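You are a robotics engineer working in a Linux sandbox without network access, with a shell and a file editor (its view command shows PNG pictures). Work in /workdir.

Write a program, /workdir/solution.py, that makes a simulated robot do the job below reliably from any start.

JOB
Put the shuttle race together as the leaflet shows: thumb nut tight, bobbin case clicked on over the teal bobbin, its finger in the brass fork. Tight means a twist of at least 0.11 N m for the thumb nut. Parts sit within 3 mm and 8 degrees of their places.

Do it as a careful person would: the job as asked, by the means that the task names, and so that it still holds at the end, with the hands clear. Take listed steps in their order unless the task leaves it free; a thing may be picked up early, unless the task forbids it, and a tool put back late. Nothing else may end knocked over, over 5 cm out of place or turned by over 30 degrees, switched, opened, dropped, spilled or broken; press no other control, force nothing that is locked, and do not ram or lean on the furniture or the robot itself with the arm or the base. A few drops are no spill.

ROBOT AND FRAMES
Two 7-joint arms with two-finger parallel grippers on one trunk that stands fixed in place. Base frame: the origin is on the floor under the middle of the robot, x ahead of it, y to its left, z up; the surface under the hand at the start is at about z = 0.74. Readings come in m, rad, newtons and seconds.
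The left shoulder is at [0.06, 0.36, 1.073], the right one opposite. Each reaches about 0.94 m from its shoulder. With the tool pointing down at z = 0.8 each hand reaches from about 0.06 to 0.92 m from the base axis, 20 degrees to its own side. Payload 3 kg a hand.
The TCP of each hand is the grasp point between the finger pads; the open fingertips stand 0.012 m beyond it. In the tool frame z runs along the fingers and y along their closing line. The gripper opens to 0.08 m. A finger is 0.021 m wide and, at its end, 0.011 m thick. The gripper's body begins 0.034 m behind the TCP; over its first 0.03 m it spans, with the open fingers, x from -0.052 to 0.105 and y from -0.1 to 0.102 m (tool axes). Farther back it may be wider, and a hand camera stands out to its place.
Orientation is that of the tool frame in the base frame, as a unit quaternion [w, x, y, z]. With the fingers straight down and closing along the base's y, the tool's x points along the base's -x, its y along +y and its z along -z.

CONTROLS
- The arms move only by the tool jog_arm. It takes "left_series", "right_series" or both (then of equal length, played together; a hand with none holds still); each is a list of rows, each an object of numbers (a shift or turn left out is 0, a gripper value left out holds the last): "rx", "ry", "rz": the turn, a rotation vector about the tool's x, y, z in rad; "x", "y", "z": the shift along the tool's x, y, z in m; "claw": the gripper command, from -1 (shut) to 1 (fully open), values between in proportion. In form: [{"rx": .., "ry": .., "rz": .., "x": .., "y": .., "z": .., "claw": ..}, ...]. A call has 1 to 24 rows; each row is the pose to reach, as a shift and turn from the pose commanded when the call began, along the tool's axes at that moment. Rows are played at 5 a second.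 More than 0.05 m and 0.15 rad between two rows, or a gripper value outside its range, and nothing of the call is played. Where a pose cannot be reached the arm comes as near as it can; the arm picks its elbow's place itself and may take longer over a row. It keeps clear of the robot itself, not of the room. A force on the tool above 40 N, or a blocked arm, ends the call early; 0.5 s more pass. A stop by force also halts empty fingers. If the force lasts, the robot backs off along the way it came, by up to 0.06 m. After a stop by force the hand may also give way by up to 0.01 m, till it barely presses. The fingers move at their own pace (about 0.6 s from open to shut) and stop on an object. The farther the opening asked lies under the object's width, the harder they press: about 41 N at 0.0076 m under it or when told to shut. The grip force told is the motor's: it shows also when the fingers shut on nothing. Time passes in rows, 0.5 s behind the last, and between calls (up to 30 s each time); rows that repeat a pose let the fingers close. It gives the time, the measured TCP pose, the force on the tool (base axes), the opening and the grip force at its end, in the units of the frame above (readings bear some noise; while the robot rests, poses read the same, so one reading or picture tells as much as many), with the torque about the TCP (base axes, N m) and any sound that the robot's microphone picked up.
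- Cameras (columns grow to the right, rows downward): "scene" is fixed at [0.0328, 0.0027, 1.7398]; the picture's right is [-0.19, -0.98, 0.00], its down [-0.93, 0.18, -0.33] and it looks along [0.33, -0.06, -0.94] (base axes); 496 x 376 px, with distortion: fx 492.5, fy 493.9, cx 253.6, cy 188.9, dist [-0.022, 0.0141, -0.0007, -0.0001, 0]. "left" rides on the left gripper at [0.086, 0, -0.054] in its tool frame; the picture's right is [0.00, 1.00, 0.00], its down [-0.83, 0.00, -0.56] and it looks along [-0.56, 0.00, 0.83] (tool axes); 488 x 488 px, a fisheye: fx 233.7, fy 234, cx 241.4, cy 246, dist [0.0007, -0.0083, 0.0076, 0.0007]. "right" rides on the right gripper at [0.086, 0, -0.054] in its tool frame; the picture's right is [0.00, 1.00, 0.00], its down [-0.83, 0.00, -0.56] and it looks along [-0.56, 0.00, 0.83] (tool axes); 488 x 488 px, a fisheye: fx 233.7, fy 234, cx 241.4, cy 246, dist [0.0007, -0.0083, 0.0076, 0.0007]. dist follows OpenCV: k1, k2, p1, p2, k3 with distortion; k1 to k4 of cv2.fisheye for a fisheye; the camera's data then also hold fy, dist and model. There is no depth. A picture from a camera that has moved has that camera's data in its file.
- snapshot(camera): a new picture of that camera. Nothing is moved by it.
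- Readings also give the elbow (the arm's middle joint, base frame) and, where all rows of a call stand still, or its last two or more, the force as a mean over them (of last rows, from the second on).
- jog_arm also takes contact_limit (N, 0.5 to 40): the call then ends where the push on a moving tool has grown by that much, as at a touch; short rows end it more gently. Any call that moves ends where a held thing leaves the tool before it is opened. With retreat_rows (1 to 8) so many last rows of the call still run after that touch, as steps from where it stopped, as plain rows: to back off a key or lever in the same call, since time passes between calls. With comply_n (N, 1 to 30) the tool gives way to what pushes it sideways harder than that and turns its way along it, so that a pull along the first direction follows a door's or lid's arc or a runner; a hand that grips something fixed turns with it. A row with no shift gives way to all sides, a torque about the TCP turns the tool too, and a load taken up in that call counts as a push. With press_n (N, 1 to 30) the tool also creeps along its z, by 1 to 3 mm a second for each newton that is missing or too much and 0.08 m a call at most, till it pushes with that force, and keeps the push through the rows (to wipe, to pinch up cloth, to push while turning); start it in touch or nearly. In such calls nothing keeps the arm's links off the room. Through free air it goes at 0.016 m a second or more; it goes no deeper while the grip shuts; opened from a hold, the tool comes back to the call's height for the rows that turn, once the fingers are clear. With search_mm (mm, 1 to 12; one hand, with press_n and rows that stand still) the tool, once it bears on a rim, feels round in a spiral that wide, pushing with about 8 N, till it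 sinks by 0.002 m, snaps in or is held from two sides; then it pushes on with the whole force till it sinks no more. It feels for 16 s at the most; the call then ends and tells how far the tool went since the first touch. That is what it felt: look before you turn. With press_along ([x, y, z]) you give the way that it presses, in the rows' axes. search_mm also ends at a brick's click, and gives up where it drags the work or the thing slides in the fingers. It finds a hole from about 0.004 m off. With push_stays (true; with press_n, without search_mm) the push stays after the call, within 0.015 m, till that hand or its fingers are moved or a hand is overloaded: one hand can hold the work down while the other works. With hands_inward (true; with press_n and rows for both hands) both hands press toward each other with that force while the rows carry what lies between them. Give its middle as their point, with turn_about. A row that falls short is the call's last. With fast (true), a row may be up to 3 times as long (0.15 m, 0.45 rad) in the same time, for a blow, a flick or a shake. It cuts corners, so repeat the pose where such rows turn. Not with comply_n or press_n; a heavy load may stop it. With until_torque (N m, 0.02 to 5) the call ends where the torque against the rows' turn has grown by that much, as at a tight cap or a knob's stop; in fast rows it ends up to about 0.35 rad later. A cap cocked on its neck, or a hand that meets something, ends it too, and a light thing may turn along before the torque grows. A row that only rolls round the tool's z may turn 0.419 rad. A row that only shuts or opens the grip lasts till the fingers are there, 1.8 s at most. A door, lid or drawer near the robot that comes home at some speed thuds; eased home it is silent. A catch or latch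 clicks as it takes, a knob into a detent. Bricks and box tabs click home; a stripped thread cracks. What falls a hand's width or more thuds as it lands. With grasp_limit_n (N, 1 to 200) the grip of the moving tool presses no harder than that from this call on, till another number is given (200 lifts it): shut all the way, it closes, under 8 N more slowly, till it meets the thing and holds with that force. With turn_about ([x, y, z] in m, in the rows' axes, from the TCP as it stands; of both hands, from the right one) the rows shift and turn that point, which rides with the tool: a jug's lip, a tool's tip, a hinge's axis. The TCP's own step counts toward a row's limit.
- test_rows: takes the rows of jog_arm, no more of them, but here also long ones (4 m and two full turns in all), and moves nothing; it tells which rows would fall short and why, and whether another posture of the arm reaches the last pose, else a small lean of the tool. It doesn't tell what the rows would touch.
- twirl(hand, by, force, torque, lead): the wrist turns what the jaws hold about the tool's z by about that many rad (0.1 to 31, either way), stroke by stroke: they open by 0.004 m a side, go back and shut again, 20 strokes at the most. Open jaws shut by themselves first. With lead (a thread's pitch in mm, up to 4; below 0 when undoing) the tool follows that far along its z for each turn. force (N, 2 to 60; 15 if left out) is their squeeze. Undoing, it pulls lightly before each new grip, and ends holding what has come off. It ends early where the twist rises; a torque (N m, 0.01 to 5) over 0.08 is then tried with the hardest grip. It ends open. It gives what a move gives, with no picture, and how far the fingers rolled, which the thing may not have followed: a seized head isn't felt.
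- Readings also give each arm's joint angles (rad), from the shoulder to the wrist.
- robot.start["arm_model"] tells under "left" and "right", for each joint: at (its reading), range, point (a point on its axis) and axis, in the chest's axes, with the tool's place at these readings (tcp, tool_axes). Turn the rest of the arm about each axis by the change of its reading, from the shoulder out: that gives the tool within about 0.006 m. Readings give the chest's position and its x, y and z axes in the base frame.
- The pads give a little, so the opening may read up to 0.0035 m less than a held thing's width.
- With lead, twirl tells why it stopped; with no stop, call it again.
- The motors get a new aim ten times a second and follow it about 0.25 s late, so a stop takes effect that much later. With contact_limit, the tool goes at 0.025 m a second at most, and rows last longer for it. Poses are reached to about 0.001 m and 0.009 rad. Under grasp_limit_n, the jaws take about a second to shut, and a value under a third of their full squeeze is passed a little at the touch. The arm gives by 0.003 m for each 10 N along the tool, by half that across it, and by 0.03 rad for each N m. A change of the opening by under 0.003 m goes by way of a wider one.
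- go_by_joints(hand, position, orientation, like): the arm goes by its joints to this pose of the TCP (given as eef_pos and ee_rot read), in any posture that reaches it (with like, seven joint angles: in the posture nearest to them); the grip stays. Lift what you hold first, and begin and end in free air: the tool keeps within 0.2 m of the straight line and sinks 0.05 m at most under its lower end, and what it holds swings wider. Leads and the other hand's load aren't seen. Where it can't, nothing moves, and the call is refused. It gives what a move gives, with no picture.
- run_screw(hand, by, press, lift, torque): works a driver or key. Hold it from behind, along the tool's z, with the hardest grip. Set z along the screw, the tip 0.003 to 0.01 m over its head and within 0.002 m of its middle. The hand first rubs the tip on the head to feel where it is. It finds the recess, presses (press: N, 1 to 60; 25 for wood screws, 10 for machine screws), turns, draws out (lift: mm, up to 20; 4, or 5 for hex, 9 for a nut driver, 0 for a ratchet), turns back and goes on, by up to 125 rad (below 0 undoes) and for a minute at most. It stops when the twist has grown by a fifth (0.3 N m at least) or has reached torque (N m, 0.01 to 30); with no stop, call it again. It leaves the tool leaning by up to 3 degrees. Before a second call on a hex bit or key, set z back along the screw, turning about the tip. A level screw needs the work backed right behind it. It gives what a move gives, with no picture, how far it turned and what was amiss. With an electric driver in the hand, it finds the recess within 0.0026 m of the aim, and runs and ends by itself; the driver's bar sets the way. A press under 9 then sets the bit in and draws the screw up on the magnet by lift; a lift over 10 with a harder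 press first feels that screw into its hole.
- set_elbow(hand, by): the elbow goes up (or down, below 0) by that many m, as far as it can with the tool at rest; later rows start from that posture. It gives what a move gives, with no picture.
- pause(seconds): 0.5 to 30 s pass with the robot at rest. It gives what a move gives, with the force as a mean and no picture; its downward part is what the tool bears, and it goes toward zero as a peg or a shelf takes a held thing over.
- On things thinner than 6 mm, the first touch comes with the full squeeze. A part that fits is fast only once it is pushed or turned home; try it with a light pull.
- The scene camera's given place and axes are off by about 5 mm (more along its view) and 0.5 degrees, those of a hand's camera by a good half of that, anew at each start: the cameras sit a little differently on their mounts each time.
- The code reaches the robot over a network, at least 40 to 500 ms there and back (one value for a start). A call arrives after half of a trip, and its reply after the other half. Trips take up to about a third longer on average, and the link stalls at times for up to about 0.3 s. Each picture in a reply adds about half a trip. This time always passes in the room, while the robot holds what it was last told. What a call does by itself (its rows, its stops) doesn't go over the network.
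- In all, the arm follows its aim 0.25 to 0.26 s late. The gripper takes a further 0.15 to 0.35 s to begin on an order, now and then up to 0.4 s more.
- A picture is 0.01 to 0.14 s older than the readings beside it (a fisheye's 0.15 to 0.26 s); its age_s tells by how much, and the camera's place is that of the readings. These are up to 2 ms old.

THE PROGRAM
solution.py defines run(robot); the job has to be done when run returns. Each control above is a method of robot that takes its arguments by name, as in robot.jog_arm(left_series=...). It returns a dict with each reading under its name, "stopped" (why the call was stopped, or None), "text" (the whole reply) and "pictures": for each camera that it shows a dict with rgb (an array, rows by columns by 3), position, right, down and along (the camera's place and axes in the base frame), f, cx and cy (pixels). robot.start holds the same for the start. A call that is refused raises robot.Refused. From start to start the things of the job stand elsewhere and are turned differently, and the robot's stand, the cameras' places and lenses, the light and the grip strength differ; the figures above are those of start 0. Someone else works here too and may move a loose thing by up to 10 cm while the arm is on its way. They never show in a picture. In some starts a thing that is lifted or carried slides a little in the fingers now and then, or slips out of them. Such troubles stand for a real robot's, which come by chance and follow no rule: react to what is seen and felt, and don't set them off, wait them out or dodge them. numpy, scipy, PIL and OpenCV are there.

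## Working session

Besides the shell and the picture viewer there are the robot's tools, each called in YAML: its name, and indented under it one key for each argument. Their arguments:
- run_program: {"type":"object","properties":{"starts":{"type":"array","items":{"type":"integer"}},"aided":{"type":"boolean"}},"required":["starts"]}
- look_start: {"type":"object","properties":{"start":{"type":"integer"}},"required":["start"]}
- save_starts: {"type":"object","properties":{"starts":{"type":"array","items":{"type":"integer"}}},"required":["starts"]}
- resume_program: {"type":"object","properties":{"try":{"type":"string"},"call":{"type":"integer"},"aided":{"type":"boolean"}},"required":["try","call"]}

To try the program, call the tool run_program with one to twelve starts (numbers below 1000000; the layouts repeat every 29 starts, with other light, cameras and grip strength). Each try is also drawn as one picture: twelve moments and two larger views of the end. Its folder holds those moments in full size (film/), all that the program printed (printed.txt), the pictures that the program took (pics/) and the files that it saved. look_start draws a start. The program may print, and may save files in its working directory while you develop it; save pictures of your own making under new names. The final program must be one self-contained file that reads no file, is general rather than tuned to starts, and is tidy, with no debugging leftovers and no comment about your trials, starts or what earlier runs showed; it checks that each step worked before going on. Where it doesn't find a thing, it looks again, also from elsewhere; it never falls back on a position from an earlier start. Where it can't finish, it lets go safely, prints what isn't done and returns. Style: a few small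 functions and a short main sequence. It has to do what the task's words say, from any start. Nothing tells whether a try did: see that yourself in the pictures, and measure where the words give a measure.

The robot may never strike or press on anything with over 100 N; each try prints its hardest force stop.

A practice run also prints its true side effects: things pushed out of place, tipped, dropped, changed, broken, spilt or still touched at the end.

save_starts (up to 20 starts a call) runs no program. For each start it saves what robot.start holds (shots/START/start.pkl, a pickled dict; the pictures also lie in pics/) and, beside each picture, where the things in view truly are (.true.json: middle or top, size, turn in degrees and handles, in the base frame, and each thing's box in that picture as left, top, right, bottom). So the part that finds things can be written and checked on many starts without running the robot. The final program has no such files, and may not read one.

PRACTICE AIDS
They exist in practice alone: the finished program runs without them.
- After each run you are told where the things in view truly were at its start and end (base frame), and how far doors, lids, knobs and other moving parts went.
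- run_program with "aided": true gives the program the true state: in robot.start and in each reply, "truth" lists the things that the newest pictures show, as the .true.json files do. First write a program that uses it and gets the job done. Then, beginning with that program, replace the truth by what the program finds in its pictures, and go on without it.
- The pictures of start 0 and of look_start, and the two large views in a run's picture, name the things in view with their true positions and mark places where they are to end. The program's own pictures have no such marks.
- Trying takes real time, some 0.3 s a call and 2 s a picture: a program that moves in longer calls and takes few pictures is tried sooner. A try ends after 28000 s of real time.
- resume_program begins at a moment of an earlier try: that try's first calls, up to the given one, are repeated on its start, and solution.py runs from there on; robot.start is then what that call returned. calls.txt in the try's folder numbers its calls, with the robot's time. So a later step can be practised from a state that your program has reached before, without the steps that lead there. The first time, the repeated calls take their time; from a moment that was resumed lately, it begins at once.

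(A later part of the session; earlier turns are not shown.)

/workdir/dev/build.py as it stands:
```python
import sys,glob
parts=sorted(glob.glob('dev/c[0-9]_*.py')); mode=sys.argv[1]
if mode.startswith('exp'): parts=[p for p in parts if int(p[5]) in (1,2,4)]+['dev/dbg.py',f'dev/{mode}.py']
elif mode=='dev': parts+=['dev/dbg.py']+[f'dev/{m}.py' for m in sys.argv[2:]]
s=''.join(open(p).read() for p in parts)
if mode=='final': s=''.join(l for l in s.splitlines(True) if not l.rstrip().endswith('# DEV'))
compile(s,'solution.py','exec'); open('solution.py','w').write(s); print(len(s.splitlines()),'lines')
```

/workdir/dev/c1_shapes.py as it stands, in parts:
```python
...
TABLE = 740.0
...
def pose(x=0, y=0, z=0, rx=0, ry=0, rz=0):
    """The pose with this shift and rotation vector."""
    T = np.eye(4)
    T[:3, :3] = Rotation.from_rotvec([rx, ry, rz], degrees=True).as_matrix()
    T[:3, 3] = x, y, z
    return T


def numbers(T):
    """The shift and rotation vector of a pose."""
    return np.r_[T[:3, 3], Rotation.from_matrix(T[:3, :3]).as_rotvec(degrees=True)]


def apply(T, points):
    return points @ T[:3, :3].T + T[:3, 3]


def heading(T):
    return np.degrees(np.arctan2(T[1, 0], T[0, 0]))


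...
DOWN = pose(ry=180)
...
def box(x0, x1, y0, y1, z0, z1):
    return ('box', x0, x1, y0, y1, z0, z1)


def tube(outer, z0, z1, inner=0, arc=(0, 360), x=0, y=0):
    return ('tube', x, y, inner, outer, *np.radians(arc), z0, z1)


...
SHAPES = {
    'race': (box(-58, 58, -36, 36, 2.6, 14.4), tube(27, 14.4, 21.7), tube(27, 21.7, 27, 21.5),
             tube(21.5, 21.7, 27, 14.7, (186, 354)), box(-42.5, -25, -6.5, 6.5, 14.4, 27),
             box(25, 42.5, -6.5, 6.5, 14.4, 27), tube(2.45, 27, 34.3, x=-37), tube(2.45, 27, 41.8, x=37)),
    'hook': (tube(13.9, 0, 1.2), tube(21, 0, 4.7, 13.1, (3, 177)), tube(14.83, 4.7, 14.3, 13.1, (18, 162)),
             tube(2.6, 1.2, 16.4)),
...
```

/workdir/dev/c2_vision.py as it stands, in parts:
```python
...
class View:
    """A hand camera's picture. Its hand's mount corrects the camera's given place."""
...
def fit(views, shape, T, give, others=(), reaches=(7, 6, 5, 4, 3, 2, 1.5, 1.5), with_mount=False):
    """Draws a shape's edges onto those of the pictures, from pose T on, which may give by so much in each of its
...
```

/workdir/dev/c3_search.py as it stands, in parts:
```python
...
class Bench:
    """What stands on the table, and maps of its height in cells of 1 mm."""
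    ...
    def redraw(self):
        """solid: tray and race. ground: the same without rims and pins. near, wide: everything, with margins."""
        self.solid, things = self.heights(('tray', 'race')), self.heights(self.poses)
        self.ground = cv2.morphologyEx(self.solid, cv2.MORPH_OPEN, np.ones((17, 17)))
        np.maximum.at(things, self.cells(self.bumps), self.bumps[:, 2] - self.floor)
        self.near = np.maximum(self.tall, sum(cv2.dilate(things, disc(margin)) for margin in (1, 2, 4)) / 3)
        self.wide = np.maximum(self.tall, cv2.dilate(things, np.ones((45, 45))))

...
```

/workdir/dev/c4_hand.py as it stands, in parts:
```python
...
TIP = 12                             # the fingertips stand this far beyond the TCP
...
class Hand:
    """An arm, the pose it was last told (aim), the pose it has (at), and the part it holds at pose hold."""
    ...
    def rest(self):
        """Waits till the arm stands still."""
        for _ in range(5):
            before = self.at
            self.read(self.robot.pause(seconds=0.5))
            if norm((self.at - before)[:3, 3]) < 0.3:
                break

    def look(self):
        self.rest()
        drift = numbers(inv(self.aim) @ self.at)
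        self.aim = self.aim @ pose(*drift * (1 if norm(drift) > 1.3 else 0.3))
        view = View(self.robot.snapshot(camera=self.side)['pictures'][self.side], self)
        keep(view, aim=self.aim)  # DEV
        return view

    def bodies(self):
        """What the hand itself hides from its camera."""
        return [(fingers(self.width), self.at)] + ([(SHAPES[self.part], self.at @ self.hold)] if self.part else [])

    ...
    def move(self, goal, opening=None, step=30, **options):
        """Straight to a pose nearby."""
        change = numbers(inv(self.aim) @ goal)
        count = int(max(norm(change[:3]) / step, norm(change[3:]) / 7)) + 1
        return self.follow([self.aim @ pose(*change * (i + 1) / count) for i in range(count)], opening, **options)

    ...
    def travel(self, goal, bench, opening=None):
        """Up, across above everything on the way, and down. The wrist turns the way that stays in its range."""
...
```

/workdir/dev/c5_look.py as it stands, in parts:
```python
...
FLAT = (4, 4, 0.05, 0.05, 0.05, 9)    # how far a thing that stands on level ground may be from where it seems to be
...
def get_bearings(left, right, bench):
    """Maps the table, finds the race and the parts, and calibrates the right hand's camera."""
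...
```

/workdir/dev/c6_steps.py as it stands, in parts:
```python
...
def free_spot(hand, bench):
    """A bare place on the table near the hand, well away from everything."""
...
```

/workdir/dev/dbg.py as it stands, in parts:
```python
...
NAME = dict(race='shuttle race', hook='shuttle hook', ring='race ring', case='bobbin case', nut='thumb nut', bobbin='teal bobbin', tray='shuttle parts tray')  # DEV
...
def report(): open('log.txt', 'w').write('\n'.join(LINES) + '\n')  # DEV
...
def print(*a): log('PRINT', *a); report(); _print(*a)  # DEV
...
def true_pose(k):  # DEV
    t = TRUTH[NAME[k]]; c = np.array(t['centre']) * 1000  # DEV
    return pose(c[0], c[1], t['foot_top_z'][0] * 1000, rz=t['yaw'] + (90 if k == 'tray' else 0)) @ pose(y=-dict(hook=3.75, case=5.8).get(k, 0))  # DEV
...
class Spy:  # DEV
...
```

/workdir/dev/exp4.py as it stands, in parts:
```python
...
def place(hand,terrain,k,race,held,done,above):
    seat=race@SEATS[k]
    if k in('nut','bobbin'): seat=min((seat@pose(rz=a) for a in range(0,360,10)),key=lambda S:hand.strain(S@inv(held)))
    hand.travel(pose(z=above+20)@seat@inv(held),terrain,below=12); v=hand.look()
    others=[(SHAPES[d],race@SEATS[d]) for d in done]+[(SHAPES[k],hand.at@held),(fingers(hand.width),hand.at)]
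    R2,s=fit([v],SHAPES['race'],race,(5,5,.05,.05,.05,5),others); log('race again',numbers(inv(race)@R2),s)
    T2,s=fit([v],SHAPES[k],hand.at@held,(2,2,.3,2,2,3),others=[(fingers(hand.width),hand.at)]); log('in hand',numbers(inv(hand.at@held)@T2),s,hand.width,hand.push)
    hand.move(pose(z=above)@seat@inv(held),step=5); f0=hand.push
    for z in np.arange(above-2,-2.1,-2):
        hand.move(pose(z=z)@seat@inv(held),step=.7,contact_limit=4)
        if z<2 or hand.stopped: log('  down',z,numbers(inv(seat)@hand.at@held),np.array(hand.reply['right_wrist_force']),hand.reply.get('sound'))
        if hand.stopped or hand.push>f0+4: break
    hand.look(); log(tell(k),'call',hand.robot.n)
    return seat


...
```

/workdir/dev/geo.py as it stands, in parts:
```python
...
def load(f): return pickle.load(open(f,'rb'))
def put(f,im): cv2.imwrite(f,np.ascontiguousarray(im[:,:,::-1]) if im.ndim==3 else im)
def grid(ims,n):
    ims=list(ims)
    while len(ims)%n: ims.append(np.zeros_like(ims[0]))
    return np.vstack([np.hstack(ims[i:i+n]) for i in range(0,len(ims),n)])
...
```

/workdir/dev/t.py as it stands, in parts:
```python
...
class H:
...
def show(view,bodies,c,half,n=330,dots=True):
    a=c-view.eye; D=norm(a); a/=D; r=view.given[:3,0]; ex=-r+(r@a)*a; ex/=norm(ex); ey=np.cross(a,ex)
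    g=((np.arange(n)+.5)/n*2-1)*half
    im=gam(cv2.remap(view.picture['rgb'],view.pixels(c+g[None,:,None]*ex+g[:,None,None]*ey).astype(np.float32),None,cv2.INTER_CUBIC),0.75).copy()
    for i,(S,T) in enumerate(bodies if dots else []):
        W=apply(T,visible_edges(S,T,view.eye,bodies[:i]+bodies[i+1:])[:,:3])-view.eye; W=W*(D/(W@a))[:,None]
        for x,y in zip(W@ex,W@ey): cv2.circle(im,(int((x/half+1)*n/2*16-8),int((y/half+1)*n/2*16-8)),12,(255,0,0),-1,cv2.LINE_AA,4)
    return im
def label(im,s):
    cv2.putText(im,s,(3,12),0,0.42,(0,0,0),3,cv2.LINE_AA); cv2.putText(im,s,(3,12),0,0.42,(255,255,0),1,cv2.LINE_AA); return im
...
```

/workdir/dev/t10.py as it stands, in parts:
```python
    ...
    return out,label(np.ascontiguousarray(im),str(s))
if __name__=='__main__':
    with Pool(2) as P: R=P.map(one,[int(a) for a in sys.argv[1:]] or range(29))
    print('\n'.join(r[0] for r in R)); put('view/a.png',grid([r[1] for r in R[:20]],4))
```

```bash
cd /workdir && cat > dev/v2.py <<'E'
from t import *
def kept(run,i,h=None):
    p=load(f'runs/{glob.glob(f"runs/{run}*")[0][5:]}/v{i:03d}.pkl'); own=h is None; h=h or H()
    if own: h.mount=p['mount']
    h.at=p['at']; h.width=p['width']; h.table_tint=p['tint']; h.part=p['part']; h.hold=p['hold']; h.side=p['side']; h.bodies=lambda: Hand.bodies(h)
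    v=View(p,h); v.bodies=h.bodies(); v.at=p['at']; return v
def kept_bench(v):
    b=Bench(); p=v.picture; b.poses=dict(p['poses']); b.shapes=dict(p['shapes']); b.floor=p['floor']; b.redraw(); return b
if __name__=='__main__':
    ims=[]; half=float(sys.argv[2])
    for i in sys.argv[3:]:
        v=kept(sys.argv[1],int(i)); ims.append(label(show(v,[],apply(v.hand.at,np.array([0,0,10.])),half,330),i))
    put('view/a.png',grid(ims,4))
E
cat > dev/t11.py <<'E'
from v2 import *
log=lambda *a:None
h=H(); vs={i:kept('028',i,h) for i in (9,10,11,12,13,16,17,18,37,38,39,40,42,43,45,47,58,80,81)}
m0=load('runs/028_start60/v013.pkl')['mount']; h.mount=m0
print('mount',numbers(m0), numbers(load('runs/028_start60/v017.pkl')['mount']))
race=vs[13].picture['poses']['race']; print(numbers(race))
def each(race):
    for i,v in vs.items():
        T,s=fit([v],v.picture['shapes']['race'],race,FLAT,v.bodies)
        T2,s2=fit([v],v.picture['shapes']['race'],race,(4,4,4,.05,.05,9),v.bodies)
        d=(T-race)[:3,3]; d2=(T2-race)[:3,3]
        print(i,'eye in tool',apply(inv(v.at),race[:3,3]),round(s,2),'tool shift',v.at[:3,:3].T@d,'| free z',round(s2,2),v.at[:3,:3].T@d2)
each(race)
for _ in range(3):
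    race,s=fit([vs[i] for i in (9,10,11,12,13,16,17)],SHAPES['race'],race,FLAT,reaches=(4,3,3,2,2,1.5,1.5),with_mount=True); print(numbers(h.mount),numbers(race),s)
each(race)
E
python3 dev/t11.py
```

```text
mount [-1.6   2.06 -2.99 -0.19  0.06  0.01] [-1.61  2.66 -3.87 -0.19  0.06  0.01]
[480.88  12.55 739.98  -0.03   0.15 160.3 ]
9 eye in tool [76.08 -5.24 81.28] 0.7 tool shift [ 0.04 -0.03  0.  ] | free z 0.7 [ 0.04 -0.03  0.  ]
10 eye in tool [75.83 -0.55 80.79] 0.62 tool shift [-0.05 -0.01  0.  ] | free z 0.62 [-0.05 -0.01  0.03]
11 eye in tool [76.38  0.29 81.24] 0.69 tool shift [ 0.02  0.01 -0.01] | free z 0.69 [ 0.02  0.   -0.05]
12 eye in tool [-1.01 -1.54 80.83] 0.57 tool shift [-0.01  0.02  0.01] | free z 0.57 [-0.04  0.01  0.06]
13 eye in tool [14.39 13.63 66.59] 0.55 tool shift [ 0.02  0.06 -0.02] | free z 0.55 [ 0.07  0.07 -0.12]
16 eye in tool [140.37 -52.48  43.87] 0.4 tool shift [-0.12 -0.12 -0.  ] | free z 0.39 [-0.1  -0.07 -0.28]
17 eye in tool [ 0.76 -5.83 68.79] 0.49 tool shift [-0.06  0.08  0.03] | free z 0.52 [-0.21  0.02  0.54]
18 eye in tool [ 1.5  -6.79 67.16] 0.49 tool shift [-0.3  -0.05  0.03] | free z 0.5 [-0.41 -0.09  0.34]
37 eye in tool [ 5.14  0.51 70.51] 0.47 tool shift [-0.24 -0.32  0.01] | free z 0.47 [-0.26 -0.31  0.06]
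38 eye in tool [ 3.9   0.13 74.89] 0.46 tool shift [-0.01 -0.09  0.02] | free z 0.46 [-0.12 -0.06  0.23]
39 eye in tool [  94.23 -118.14   72.16] 0.53 tool shift [ 0.25 -0.88  0.01] | free z 0.53 [ 0.18 -1.23  0.41]
40 eye in tool [  38.77 -118.3    68.12] 0.53 tool shift [ 0.1  -0.94  0.03] | free z 0.54 [-0.07 -1.39  0.56]
42 eye in tool [-24.92   0.46  69.83] 0.45 tool shift [-0.45 -0.1   0.  ] | free z 0.45 [-0.48 -0.09  0.03]
43 eye in tool [-24.89  -0.68  72.03] 0.39 tool shift [-0.86  0.12 -0.01] | free z 0.39 [-0.71  0.11 -0.22]
45 eye in tool [130.59  24.54  67.17] 0.45 tool shift [ 0.37  0.67 -0.  ] | free z 0.45 [ 0.36  0.67 -0.04]
47 eye in tool [-12.37 -33.33  67.97] 0.38 tool shift [-0.74 -0.51 -0.06] | free z 0.47 [ 0.32 -0.18 -1.56]
58 eye in tool [-34.04  -7.75  71.91] 0.39 tool shift [-0.64 -0.32 -0.01] | free z 0.38 [-0.37 -0.21 -0.56]
80 eye in tool [ 0.07 -1.97 76.73] 0.42 tool shift [-0.03  0.77 -0.04] | free z 0.45 [ 0.42  0.75 -0.84]
81 eye in tool [-0.29 -0.5  78.73] 0.34 tool shift [ 0.04 -0.3  -0.04] | free z 0.4 [ 0.61 -0.3  -1.24]
[-1.58  1.98 -3.03 -0.22  0.04  0.03] [480.88  12.55 739.97  -0.04   0.16 160.3 ] 0.5797115829938932
[-1.57  1.98 -3.03 -0.22  0.03  0.03] [480.89  12.54 739.97  -0.06   0.17 160.3 ] 0.5795439755487136
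[-1.57  1.98 -3.02 -0.22  0.03  0.03] [480.89  12.54 739.97  -0.06   0.18 160.3 ] 0.5794996462962468
9 eye in tool [76.07 -5.24 81.28] 0.7 tool shift [ 0.06 -0.03  0.  ] | free z 0.7 [ 0.06 -0.03  0.01]
10 eye in tool [75.83 -0.55 80.8 ] 0.62 tool shift [-0.04 -0.01  0.01] | free z 0.62 [-0.04 -0.01  0.05]
11 eye in tool [76.39  0.29 81.25] 0.69 tool shift [ 0.02  0.01 -0.01] | free z 0.69 [ 0.03  0.   -0.03]
12 eye in tool [-1.01 -1.54 80.83] 0.57 tool shift [-0.02 -0.03  0.  ] | free z 0.57 [-0.02 -0.03  0.  ]
13 eye in tool [14.4  13.63 66.6 ] 0.55 tool shift [ 0.02  0.03 -0.02] | free z 0.55 [ 0.09  0.04 -0.16]
16 eye in tool [140.37 -52.49  43.87] 0.4 tool shift [-0.05 -0.07 -0.  ] | free z 0.4 [-0.04 -0.03 -0.22]
17 eye in tool [ 0.76 -5.83 68.79] 0.49 tool shift [-0.04  0.03  0.03] | free z 0.52 [-0.18 -0.03  0.52]
18 eye in tool [ 1.51 -6.79 67.16] 0.49 tool shift [-0.28 -0.09  0.03] | free z 0.5 [-0.39 -0.12  0.29]
37 eye in tool [ 5.13  0.51 70.52] 0.47 tool shift [-0.23 -0.35  0.01] | free z 0.47 [-0.24 -0.36  0.02]
38 eye in tool [ 3.89  0.12 74.89] 0.46 tool shift [-0.01 -0.13  0.02] | free z 0.46 [-0.1  -0.11  0.2 ]
39 eye in tool [  94.23 -118.15   72.16] 0.53 tool shift [ 0.33 -0.89  0.01] | free z 0.53 [ 0.27 -1.21  0.38]
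40 eye in tool [  38.76 -118.31   68.12] 0.53 tool shift [ 0.17 -1.    0.03] | free z 0.54 [ 0.02 -1.41  0.52]
42 eye in tool [-24.91   0.45  69.83] 0.45 tool shift [-0.45 -0.15 -0.  ] | free z 0.45 [-0.45 -0.15 -0.01]
43 eye in tool [-24.89  -0.69  72.03] 0.38 tool shift [-0.85  0.07 -0.02] | free z 0.39 [-0.67  0.06 -0.27]
45 eye in tool [130.59  24.53  67.17] 0.45 tool shift [ 0.37  0.7  -0.  ] | free z 0.45 [ 0.37  0.7  -0.03]
47 eye in tool [-12.37 -33.34  67.98] 0.38 tool shift [-0.72 -0.58 -0.06] | free z 0.48 [ 0.37 -0.23 -1.6 ]
58 eye in tool [-34.05  -7.75  71.92] 0.38 tool shift [-0.63 -0.39 -0.01] | free z 0.38 [-0.36 -0.27 -0.58]
80 eye in tool [ 0.07 -1.98 76.73] 0.42 tool shift [-0.01  0.71 -0.04] | free z 0.46 [ 0.44  0.7  -0.85]
81 eye in tool [-0.29 -0.51 78.73] 0.34 tool shift [ 0.05 -0.35 -0.04] | free z 0.4 [ 0.64 -0.34 -1.28]
```

View /workdir/view/a.png

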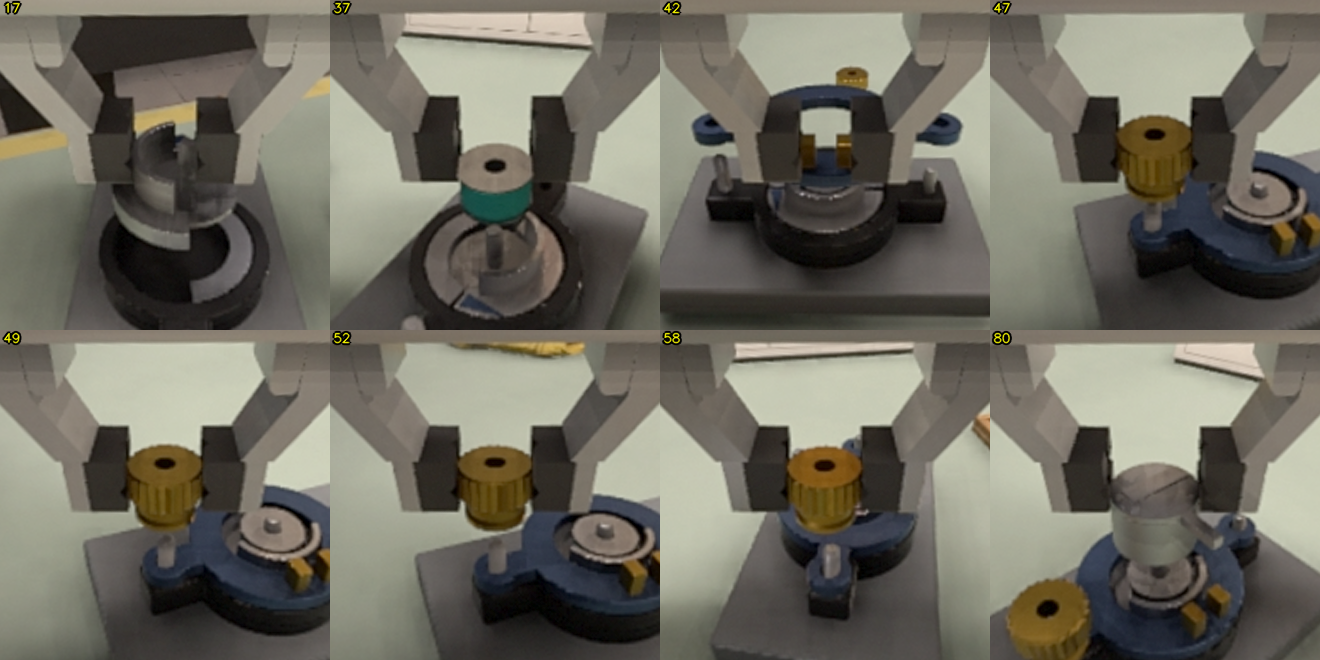

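```bash
cd /workdir && cat > dev/expT.py <<'E'
def feel(hand, bench, label, T, z):
    top = pose(*T[:2, 3], TABLE + z + TIP, rz=heading(hand.aim @ DOWN)) @ DOWN
    hand.travel(pose(z=12) @ top, bench, 0)
    out = []
    for limit in 3, 3, 1.5:
        hand.move(pose(z=4) @ top, step=4)
        hand.move(pose(z=-4) @ top, step=1, contact_limit=limit)
        a = hand.at[2, 3] - TABLE - TIP, CLOCK[1]['right_wrist_force'][2]
        hand.rest()
        out.append(np.array([*a, hand.at[2, 3] - TABLE - TIP, CLOCK[1]['right_wrist_force'][2]]))
    hand.move(pose(z=20) @ top)
    print('feel', label, z, *out)

def run(robot):
    robot = Spy(robot)
    left, right, bench = Hand(robot, 'left'), Hand(robot, 'right'), Bench()
    get_bearings(left, right, bench)
    race = bench.poses['race']
    bearing = np.degrees(np.arctan2(*(race[:2, 3] - right.shoulder)[::-1]))
    for roll in -100, 0, 100:
        for tilt in -25, 25:
            right.travel(pose(*race[:2, 3], 760, rz=bearing + roll) @ DOWN @ pose(ry=tilt) @ pose(-45, 0, -70), bench, 80)
            right.look()
    right.travel(pose(*race[:2, 3], 850, rz=heading(race)) @ DOWN, bench, 0)
    feel(right, bench, 'rim', race @ pose(0, -20), 27)
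    feel(right, bench, 'rim+', race @ pose(0, 25), 27)
    feel(right, bench, 'stud', race @ pose(37, 0), 41.8)
    feel(right, bench, 'pin', race @ pose(-37, 0), 34.3)
    feel(right, bench, 'base', race @ pose(48, 28), 14.4)
    spot = free_spot(right, bench)
    feel(right, bench, 'table', spot, 0)
    for k, z in ('nut', 15.4), ('bobbin', 11), ('case', 18.4), ('hook', 16.4):
        if NAME[k] in TRUTH:
            T = true_pose(k); feel(right, bench, k, T, z + T[2, 3] - TABLE)
    T = bench.poses['tray']
    feel(right, bench, 'tray', T @ pose(-40, -40), 6)
    right.travel(pose(z=120) @ right.aim, bench)
    report()
E
python3 dev/build.py dev expT
```

```text
1139 lines
```

run_program:
  starts: [2,9,22]
  aided: true

```text
start 2: the program ran to its end; ended at 327 s after 197 calls; force stops 0; side effects: none; picture: runs/029_start2/film.png
truly, at the start (base frame, m): shuttle race middle [0.481, 0.012, 0.761], turned 160.0 degrees; shuttle hook middle [0.629, 0.013, 0.749], turned -20.0 degrees; teal bobbin middle [0.65, -0.106, 0.746], turned 116.0 degrees; race ring middle [0.468, 0.131, 0.746], turned -88.0 degrees; thumb nut middle [0.534, 0.12, 0.748], turned 28.0 degrees; bobbin case middle [0.516, -0.344, 0.749], turned 176.0 degrees; shuttle parts tray middle [0.48, -0.204, 0.747], turned -89.0 degrees; yellow t-shirt middle [0.756, 0.35, 0.777]; leaflet middle [0.806, -0.072, 0.873], turned -92.0 degrees; green long-sleeved top middle [0.753, -0.453, 0.769]
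truly, at the end (base frame, m): shuttle race middle [0.481, 0.012, 0.761], turned 160.0 degrees; shuttle hook middle [0.629, 0.013, 0.749], turned -20.0 degrees; teal bobbin middle [0.651, -0.106, 0.746], turned 116.0 degrees; race ring middle [0.468, 0.131, 0.746], turned -88.0 degrees; thumb nut middle [0.534, 0.12, 0.748], turned 28.0 degrees; bobbin case middle [0.516, -0.344, 0.749], turned 176.0 degrees; shuttle parts tray middle [0.48, -0.204, 0.747], turned -89.0 degrees; green long-sleeved top middle [0.753, -0.453, 0.769]; leaflet middle [0.806, -0.072, 0.873], turned -92.0 degrees
feel rim 27 [27.8  0.2 27.8 -0.4] [27.9  1.4 27.9  0.2] [28.  -0.6 28.  -0.2]
feel rim+ 27 [28.  -0.2 28.  -0.1] [28.   0.8 28.  -0.3] [28.   0.  28.  -0.5]
feel stud 41.8 [42.9 -0.7 42.9 -0.3] [43.1 -0.6 43.1 -0.8] [42.9  0.8 42.9 -0.4]
feel pin 34.3 [38.1  0.7 38.1  0.5] [38.1  0.1 38.1  0. ] [38.1 -0.7 38.1 -0.3]
feel base 14.4 [16.1  0.5 16.2  0. ] [15.9  0.2 15.9 -1. ] [16.2 -0.3 16.2  0.5]
feel table 0 [ 0.2 -0.5  0.2 -0.4] [-0.1 -0.1 -0.1  0.5] [-0.1 -0.3 -0.1  0. ]
feel nut 15.399999999999977 [15.8 -0.9 15.8  0.9] [16.   0.  16.   0.2] [16.  -0.1 16.   0.3]
feel bobbin 11.0 [11.3  0.5 11.3  0.1] [11.6  0.5 11.6 -0.1] [11.4  0.8 11.4  0.4]
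feel case 18.399999999999977 [17.9  0.4 17.9  2.1] [18.   0.9 18.   0.8] [18.1  0.3 18.1  0.9]
feel hook 16.399999999999977 [17.6  0.9 17.6  0.1] [17.4  0.6 17.4  0.9] [17.4  0.4 17.4  0.6]
feel tray 6 [ 6.2 -0.6  6.1 -0.3] [ 6.1  1.   6.1 -0.6] [ 5.8 -0.3  5.8 -0.1]

start 9: the program crashed; ended at 148 s after 67 calls; force stops 0; side effects: none; picture: runs/029_start9/film.png
truly, at the start (base frame, m): shuttle race middle [0.426, 0.225, 0.761], turned 4.0 degrees; teal bobbin middle [0.57, 0.196, 0.746], turned 155.0 degrees; race ring middle [0.351, 0.125, 0.746], turned 155.0 degrees; thumb nut middle [0.568, 0.074, 0.748], turned -159.0 degrees; bobbin case middle [0.463, 0.029, 0.755], turned 40.0 degrees; leaflet middle [0.724, 0.063, 0.873], turned -82.0 degrees; shuttle parts tray middle [0.479, -0.072, 0.747], turned -92.0 degrees; yellow t-shirt middle [0.706, 0.499, 0.777]; green long-sleeved top middle [0.703, -0.303, 0.769]
truly, at the end (base frame, m): shuttle race middle [0.426, 0.225, 0.761], turned 4.0 degrees; teal bobbin middle [0.57, 0.196, 0.746], turned 155.0 degrees; race ring middle [0.351, 0.125, 0.746], turned 155.0 degrees; thumb nut middle [0.568, 0.074, 0.748], turned -159.0 degrees; bobbin case middle [0.463, 0.029, 0.755], turned 40.0 degrees; leaflet middle [0.724, 0.063, 0.873], turned -82.0 degrees; yellow t-shirt middle [0.706, 0.499, 0.777]; shuttle parts tray middle [0.479, -0.072, 0.747], turned -92.0 degrees
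Traceback (most recent call last):
  File "solution.py", line 1123, in run
    right.travel(pose(*race[:2, 3], 760, rz=bearing + roll) @ DOWN @ pose(ry=tilt) @ pose(-45, 0, -70), bench, 80)
    ~~~~~~~~~~~~^^^^^^^^^^^^^^^^^^^^^^^^^^^^^^^^^^^^^^^^^^^^^^^^^^^^^^^^^^^^^^^^^^^^^^^^^^^^^^^^^^^^^^^^^^^^^^^^^^
  File "solution.py", line 586, in travel
    raise Trouble(self.stopped or 'the hand did not get where it was sent')
<run_path>.Trouble: the hand did not get where it was sent

start 22: the program ran to its end; ended at 373 s after 196 calls; force stops 0; side effects: none; picture: runs/029_start22/film.png
truly, at the start (base frame, m): shuttle race middle [0.482, 0.139, 0.761], turned 85.0 degrees; shuttle hook middle [0.345, -0.084, 0.749], turned 95.0 degrees; teal bobbin middle [0.344, -0.183, 0.746], turned 138.0 degrees; race ring middle [0.359, 0.007, 0.746], turned 150.0 degrees; thumb nut middle [0.526, -0.122, 0.754], turned -47.0 degrees; bobbin case middle [0.488, -0.056, 0.755], turned -43.0 degrees; leaflet middle [0.716, 0.062, 0.873], turned -90.0 degrees; shuttle parts tray middle [0.486, -0.14, 0.747], turned -87.0 degrees; yellow t-shirt middle [0.706, 0.45, 0.777]; green long-sleeved top middle [0.703, -0.353, 0.769]
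truly, at the end (base frame, m): shuttle race middle [0.464, 0.052, 0.761], turned 85.0 degrees; shuttle hook middle [0.345, -0.084, 0.749], turned 95.0 degrees; teal bobbin middle [0.344, -0.183, 0.746], turned 139.0 degrees; race ring middle [0.359, 0.007, 0.746], turned 150.0 degrees; thumb nut middle [0.526, -0.122, 0.754], turned -47.0 degrees; bobbin case middle [0.488, -0.056, 0.755], turned -43.0 degrees; shuttle parts tray middle [0.486, -0.14, 0.747], turned -87.0 degrees; green long-sleeved top middle [0.703, -0.353, 0.769]; leaflet middle [0.716, 0.062, 0.873], turned -90.0 degrees
feel rim 27 [28.  -0.5 28.   0. ] [27.9 -0.5 27.9  0.3] [28.  -0.3 28.  -0.5]
feel rim+ 27 [28.1  0.4 28.1  0.6] [28.1  0.4 28.1  0.2] [28.1 -0.2 28.1 -0.5]
feel stud 41.8 [42.9  0.  42.9 -0.2] [43.   0.1 43.  -0.1] [43.1 -0.1 43.1  0.8]
feel pin 34.3 [37.7  0.  37.7  0.2] [37.7  0.1 37.7 -0.7] [38.2 -0.1 38.2  0.4]
feel base 14.4 [15.8  0.5 15.8 -1. ] [16.   0.3 16.  -0.4] [16.  -0.3 16.   0. ]
feel table 0 [-0.1  0.5 -0.1  0. ] [ 0.   0.9  0.  -0.7] [ 0.1  0.5  0.1 -0.7]
feel nut 21.399999999999977 [22.   0.5 22.   0.2] [22.   1.3 22.   0. ] [22.1  0.7 22.1 -0.2]
feel bobbin 11.0 [11.4  1.  11.4 -0.6] [11.3 -0.1 11.3 -0.5] [11.4  0.  11.4 -0.2]
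feel case 24.399999999999977 [24.1  1.8 24.1  0.1] [24.   0.1 24.1  0. ] [24.1  1.7 24.1  0.4]
feel hook 16.399999999999977 [17.7  2.  17.7 -0.9] [17.6  0.4 17.6 -0.1] [17.6  0.4 17.6  0.7]
feel tray 6 [ 6.  -0.3  6.   0.5] [ 5.9 -0.4  5.9  0.3] [6.1 1.7 6.1 1.2]
```

```bash
cd /workdir && cat runs/029_start2/log.txt | head -12; cat runs/029_start22/log.txt | head -14; cat runs/029_start9/log.txt | head -14; ls dev; cat > dev/t12.py <<'E'
from v2 import *
import os
log=lambda *a:None
def keptp(path,h):
    p=load(path); h.at=p['at']; h.width=p['width']; h.table_tint=p['tint']; h.side=p['side']; return View(p,h)
for run in '029_start2','029_start22':
    n=len(glob.glob(f'runs/{run}/v*.pkl')); h=H(); vs=[keptp(f'runs/{run}/v{i:03d}.pkl',h) for i in range(n-10,n+1)]
    h.mount=vs[-1].picture['mount']; race=vs[-1].picture['poses']['race']; print(run,n,numbers(h.mount),numbers(race))
    for _ in range(4):
        race,s=fit(vs,SHAPES['race'],race,(4,4,4,1,1,9),reaches=(4,3,3,2,2,1.5,1.5),with_mount=True); print(numbers(h.mount),numbers(race),s)
    for v in vs:
        T,s=fit([v],SHAPES['race'],race,(4,4,4,.05,.05,9)); print(round(s,2),v.given[:3,:3].T@(T-race)[:3,3])
E
python3 dev/t12.py
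```

```text
[8 c30 38s] tray 0.4 [-2.8  2.5  0.4 -0.3  0.7  0. ]
[9 c34 67s] race 0.57 [-1.2  4.2  4.2  0.4  0.1  0. ]
[10 c37 73s] race 0.52 [-3.6  1.6  4.4  0.3  0.1  0. ]
[11 c41 82s] race 0.6 [-0.  -3.9  4.2  0.4  0.2  0. ]
[12 c45 88s] mount [-2.22  0.43  5.48] [-2.13  0.04  5.24 -0.21 -0.01 -0.07] 0.52 [ 0.1  0.3 -0.   0.4  0.1  0. ]
[13 c49 95s]    follow tray 0.5 [ 4.79 -1.52  0.06] [ 2.   1.1  0.4 -0.3  0.7  0. ]
[13 c49 95s]    follow race 0.44 [0.29 0.21 0.03] [-0.2  0.2 -0.   0.5  0.1  0. ]
[13 c53 102s] touch True 1.05
[13 c53 102s] tray 0.71 [ 0.3 -0.1  0.8 -0.1  0.2  0. ]
[13 c53 102s] stock ('hook', array([0.8, 0.8])) ('bobbin', array([-131.8, -229.8])) ('ring', array([ 1.5, -4.4])) ('nut', array([ 1. , -1.5])) ('case', array([232.5, 390.2]))
[19 c86 177s] PRINT feel rim 27 [27.8  0.2 27.8 -0.4] [27.9  1.4 27.9  0.2] [28.  -0.6 28.  -0.2]
[19 c97 190s] PRINT feel rim+ 27 [28.  -0.2 28.  -0.1] [28.   0.8 28.  -0.3] [28.   0.  28.  -0.5]
[8 c31 47s] tray 0.33 [ 3.1  1.7 -0.2  0.6  0.7  0. ]
[9 c34 78s] race 0.59 [-0.2 -2.  -3.  -0.2  0.5  0. ]
[10 c37 85s] race 0.59 [ 1.6 -0.4 -3.3 -0.1  0.2  0. ]
[11 c40 93s] race 0.68 [ 0.3  1.7 -2.9 -0.2  0.4  0. ]
[12 c43 99s] mount [ 1.37  0.71 -3.23] [ 0.61  0.83 -3.13  0.05  0.39 -0.19] 0.51 [ 0.1 -0.   0.   0.2  0.   0. ]
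[13 c46 106s]    follow tray 0.6 [-3.12 -2.27 -0.25] [ 0.1 -0.7 -0.1  0.4  0.6  0. ]
[13 c46 106s]    follow race 0.39 [-0.03  0.52  0.02] [-0.5 -0.  -0.   0.2  0.   0. ]
[13 c50 114s] touch True 1.19
[13 c50 114s] tray 0.39 [ 2.5  0.7  1.2 -0.9  0.   0. ]
[13 c50 114s] stock ('hook', array([131.8, 228.3])) ('bobbin', array([ 0.8, -1.8])) ('ring', array([ 0.1, -1.2])) ('nut', array([-0.4,  1.3])) ('case', array([-3. , -0.4]))
[19 c82 197s] PRINT feel rim 27 [28.  -0.5 28.   0. ] [27.9 -0.5 27.9  0.3] [28.  -0.3 28.  -0.5]
[19 c94 214s] PRINT feel rim+ 27 [28.1  0.4 28.1  0.6] [28.1  0.4 28.1  0.2] [28.1 -0.2 28.1 -0.5]
[19 c105 231s] PRINT feel stud 41.8 [42.9  0.  42.9 -0.2] [43.   0.1 43.  -0.1] [43.1 -0.1 43.1  0.8]
[19 c116 246s] PRINT feel pin 34.3 [37.7  0.  37.7  0.2] [37.7  0.1 37.7 -0.7] [38.2 -0.1 38.2  0.4]
[8 c31 40s] tray 0.4 [-0.8 -1.1 -0.1 -0.   0.2  0. ]
[9 c35 69s] race 0.56 [-1.9 -2.5 -0.2 -1.   0.2  0. ]
[10 c38 74s] race 0.55 [ 0.5 -2.8 -0.4 -1.   0.3  0. ]
[11 c41 82s] race 0.68 [ 2.4  1.9 -0.1 -0.9  0.3  0. ]
[12 c45 88s] mount [3.03 0.7  0.21] [ 2.94  0.42 -0.01 -0.13  0.37 -0.55] 0.53 [-0.2  0.1  0.  -0.3  0.1  0. ]
[13 c49 95s]    follow race 0.37 [-0.4   0.25  0.04] [-0.6  0.3  0.  -0.2  0.1  0. ]
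[13 c54 103s] touch True 1.0
[13 c54 103s] tray 0.69 [-0.3  0.6  0.9  0.6  0.1  0. ]
[13 c54 103s] stock ('hook', array([-0.1,  0.9])) ('bobbin', array([2.3, 2.8])) ('ring', array([ 1.2, -0.4])) ('nut', array([-0.3, -0.6])) ('case', array([-0.3,  0.5]))
X.pkl
build.py
c1_shapes.py
c2_vision.py
c3_search.py
c4_hand.py
c5_look.py
c6_steps.py
col.py
collect.py
dbg.py
exp1.py
exp2.py
exp3.py
exp4.py
exp5.py
expT.py
fit0.py
geo.py
layouts.txt
leaf.py
lib0.py
measure.py
mos.py
parts.py
parts2.py
sheet.py
t.py
t1.py
t10.py
t11.py
t2.py
t3.py
t4.py
t5.py
t6.py
t7.py
t8.py
t9.py
v1.py
v2.py
029_start2 19 [-2.13  0.62  4.37 -0.21 -0.01 -0.07] [480.76  12.15 741.    -0.05   0.1  160.47]
[-2.2  -0.03  4.78 -0.26  0.   -0.07] [481.04  12.13 740.29  -0.1    0.16 160.41] 0.47494882285499807
[-2.2  -0.05  4.78 -0.26  0.   -0.07] [481.04  12.13 740.29  -0.09   0.16 160.41] 0.47587251607321573
[-2.2  -0.04  4.78 -0.26  0.   -0.07] [481.04  12.13 740.29  -0.09   0.16 160.41] 0.47520369316328387
[-2.2  -0.04  4.78 -0.26  0.   -0.07] [481.04  12.13 740.29  -0.09   0.16 160.41] 0.4758606720392489
0.57 [ 0.1  -0.28 -0.17]
0.51 [-0.1   0.12 -0.19]
0.59 [-0.15 -0.15 -0.14]
0.47 [-0.16  0.03  0.35]
0.45 [ 0.2  -0.08 -0.01]
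0.47 [-0.12  0.01  0.32]
0.56 [-0.08  0.13 -0.04]
0.42 [ 0.15 -0.09  0.52]
0.6 [ 0.07  0.14 -0.19]
0.44 [ 0.15 -0.22  0.75]
0.59 [-0.12 -0.03 -0.26]
029_start22 19 [ 0.61  1.49 -4.11  0.05  0.39 -0.19] [463.54  51.98 741.18   0.02  -0.04  85.18]
[ 0.32  1.02 -3.39  0.06  0.44 -0.14] [464.11  51.96 740.39  -0.01  -0.    85.1 ] 0.4860367297332905
[ 0.29  1.02 -3.39  0.06  0.45 -0.14] [464.11  51.96 740.39   0.     0.01  85.1 ] 0.48645966992394163
[ 0.29  1.02 -3.39  0.06  0.45 -0.14] [464.12  51.96 740.39   0.     0.01  85.11] 0.48626183482368734
[ 0.3   1.02 -3.39  0.06  0.44 -0.14] [464.12  51.96 740.39   0.     0.01  85.11] 0.48595391286977746
0.59 [-0.56 -0.25  0.39]
0.59 [ 0.32 -0.1   0.27]
0.66 [-0.15  0.01 -0.04]
0.43 [-0.03 -0.16  0.13]
0.38 [0.36 0.15 0.58]
0.47 [ 0.3  -0.04  0.52]
0.61 [-0.07 -0.08 -0.15]
0.49 [ 0.09 -0.25  0.42]
0.63 [-0.21  0.22 -0.02]
0.47 [ 0.23 -0.1   0.22]
0.66 [ 0.14  0.02 -0.22]
```

```bash
cd /workdir && cat >> dev/v2.py <<'E'
def keptp(path,h):
    p=load(path); h.at=p['at']; h.width=p['width']; h.table_tint=p['tint']; h.side=p['side']; return View(p,h)
E
cat > dev/t13.py <<'E'
from v2 import *
run='029_start22'; h=H(); vs=[keptp(f'runs/{run}/v{i:03d}.pkl',h) for i in range(9,20)]
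h.mount=pose(0.3,1.02,-3.39,0.06,0.44,-0.14); race=pose(464.12,51.96,740,rz=85.11)
S=(box(-58, 58, -36, 36, 3, 16), tube(27, 16, 22), tube(27, 22, 28, 21.5),
             tube(21.5, 22, 28, 14.7, (186, 354)), box(-42.5, -25, -6.5, 6.5, 16, 28),
             box(25, 42.5, -6.5, 6.5, 16, 28), tube(2.45, 28, 38, x=-37), tube(2.45, 28, 43, x=37))
ims=[]
for i in 4,5,7:
    for d in False,True: ims.append(label(show(vs[i],[(S,race)],race[:3,3]+[0,0,18],70,650,d),str(i)))
put('view/a.png',grid(ims,2))
E
python3 dev/t13.py
```

```text
(no output)
```

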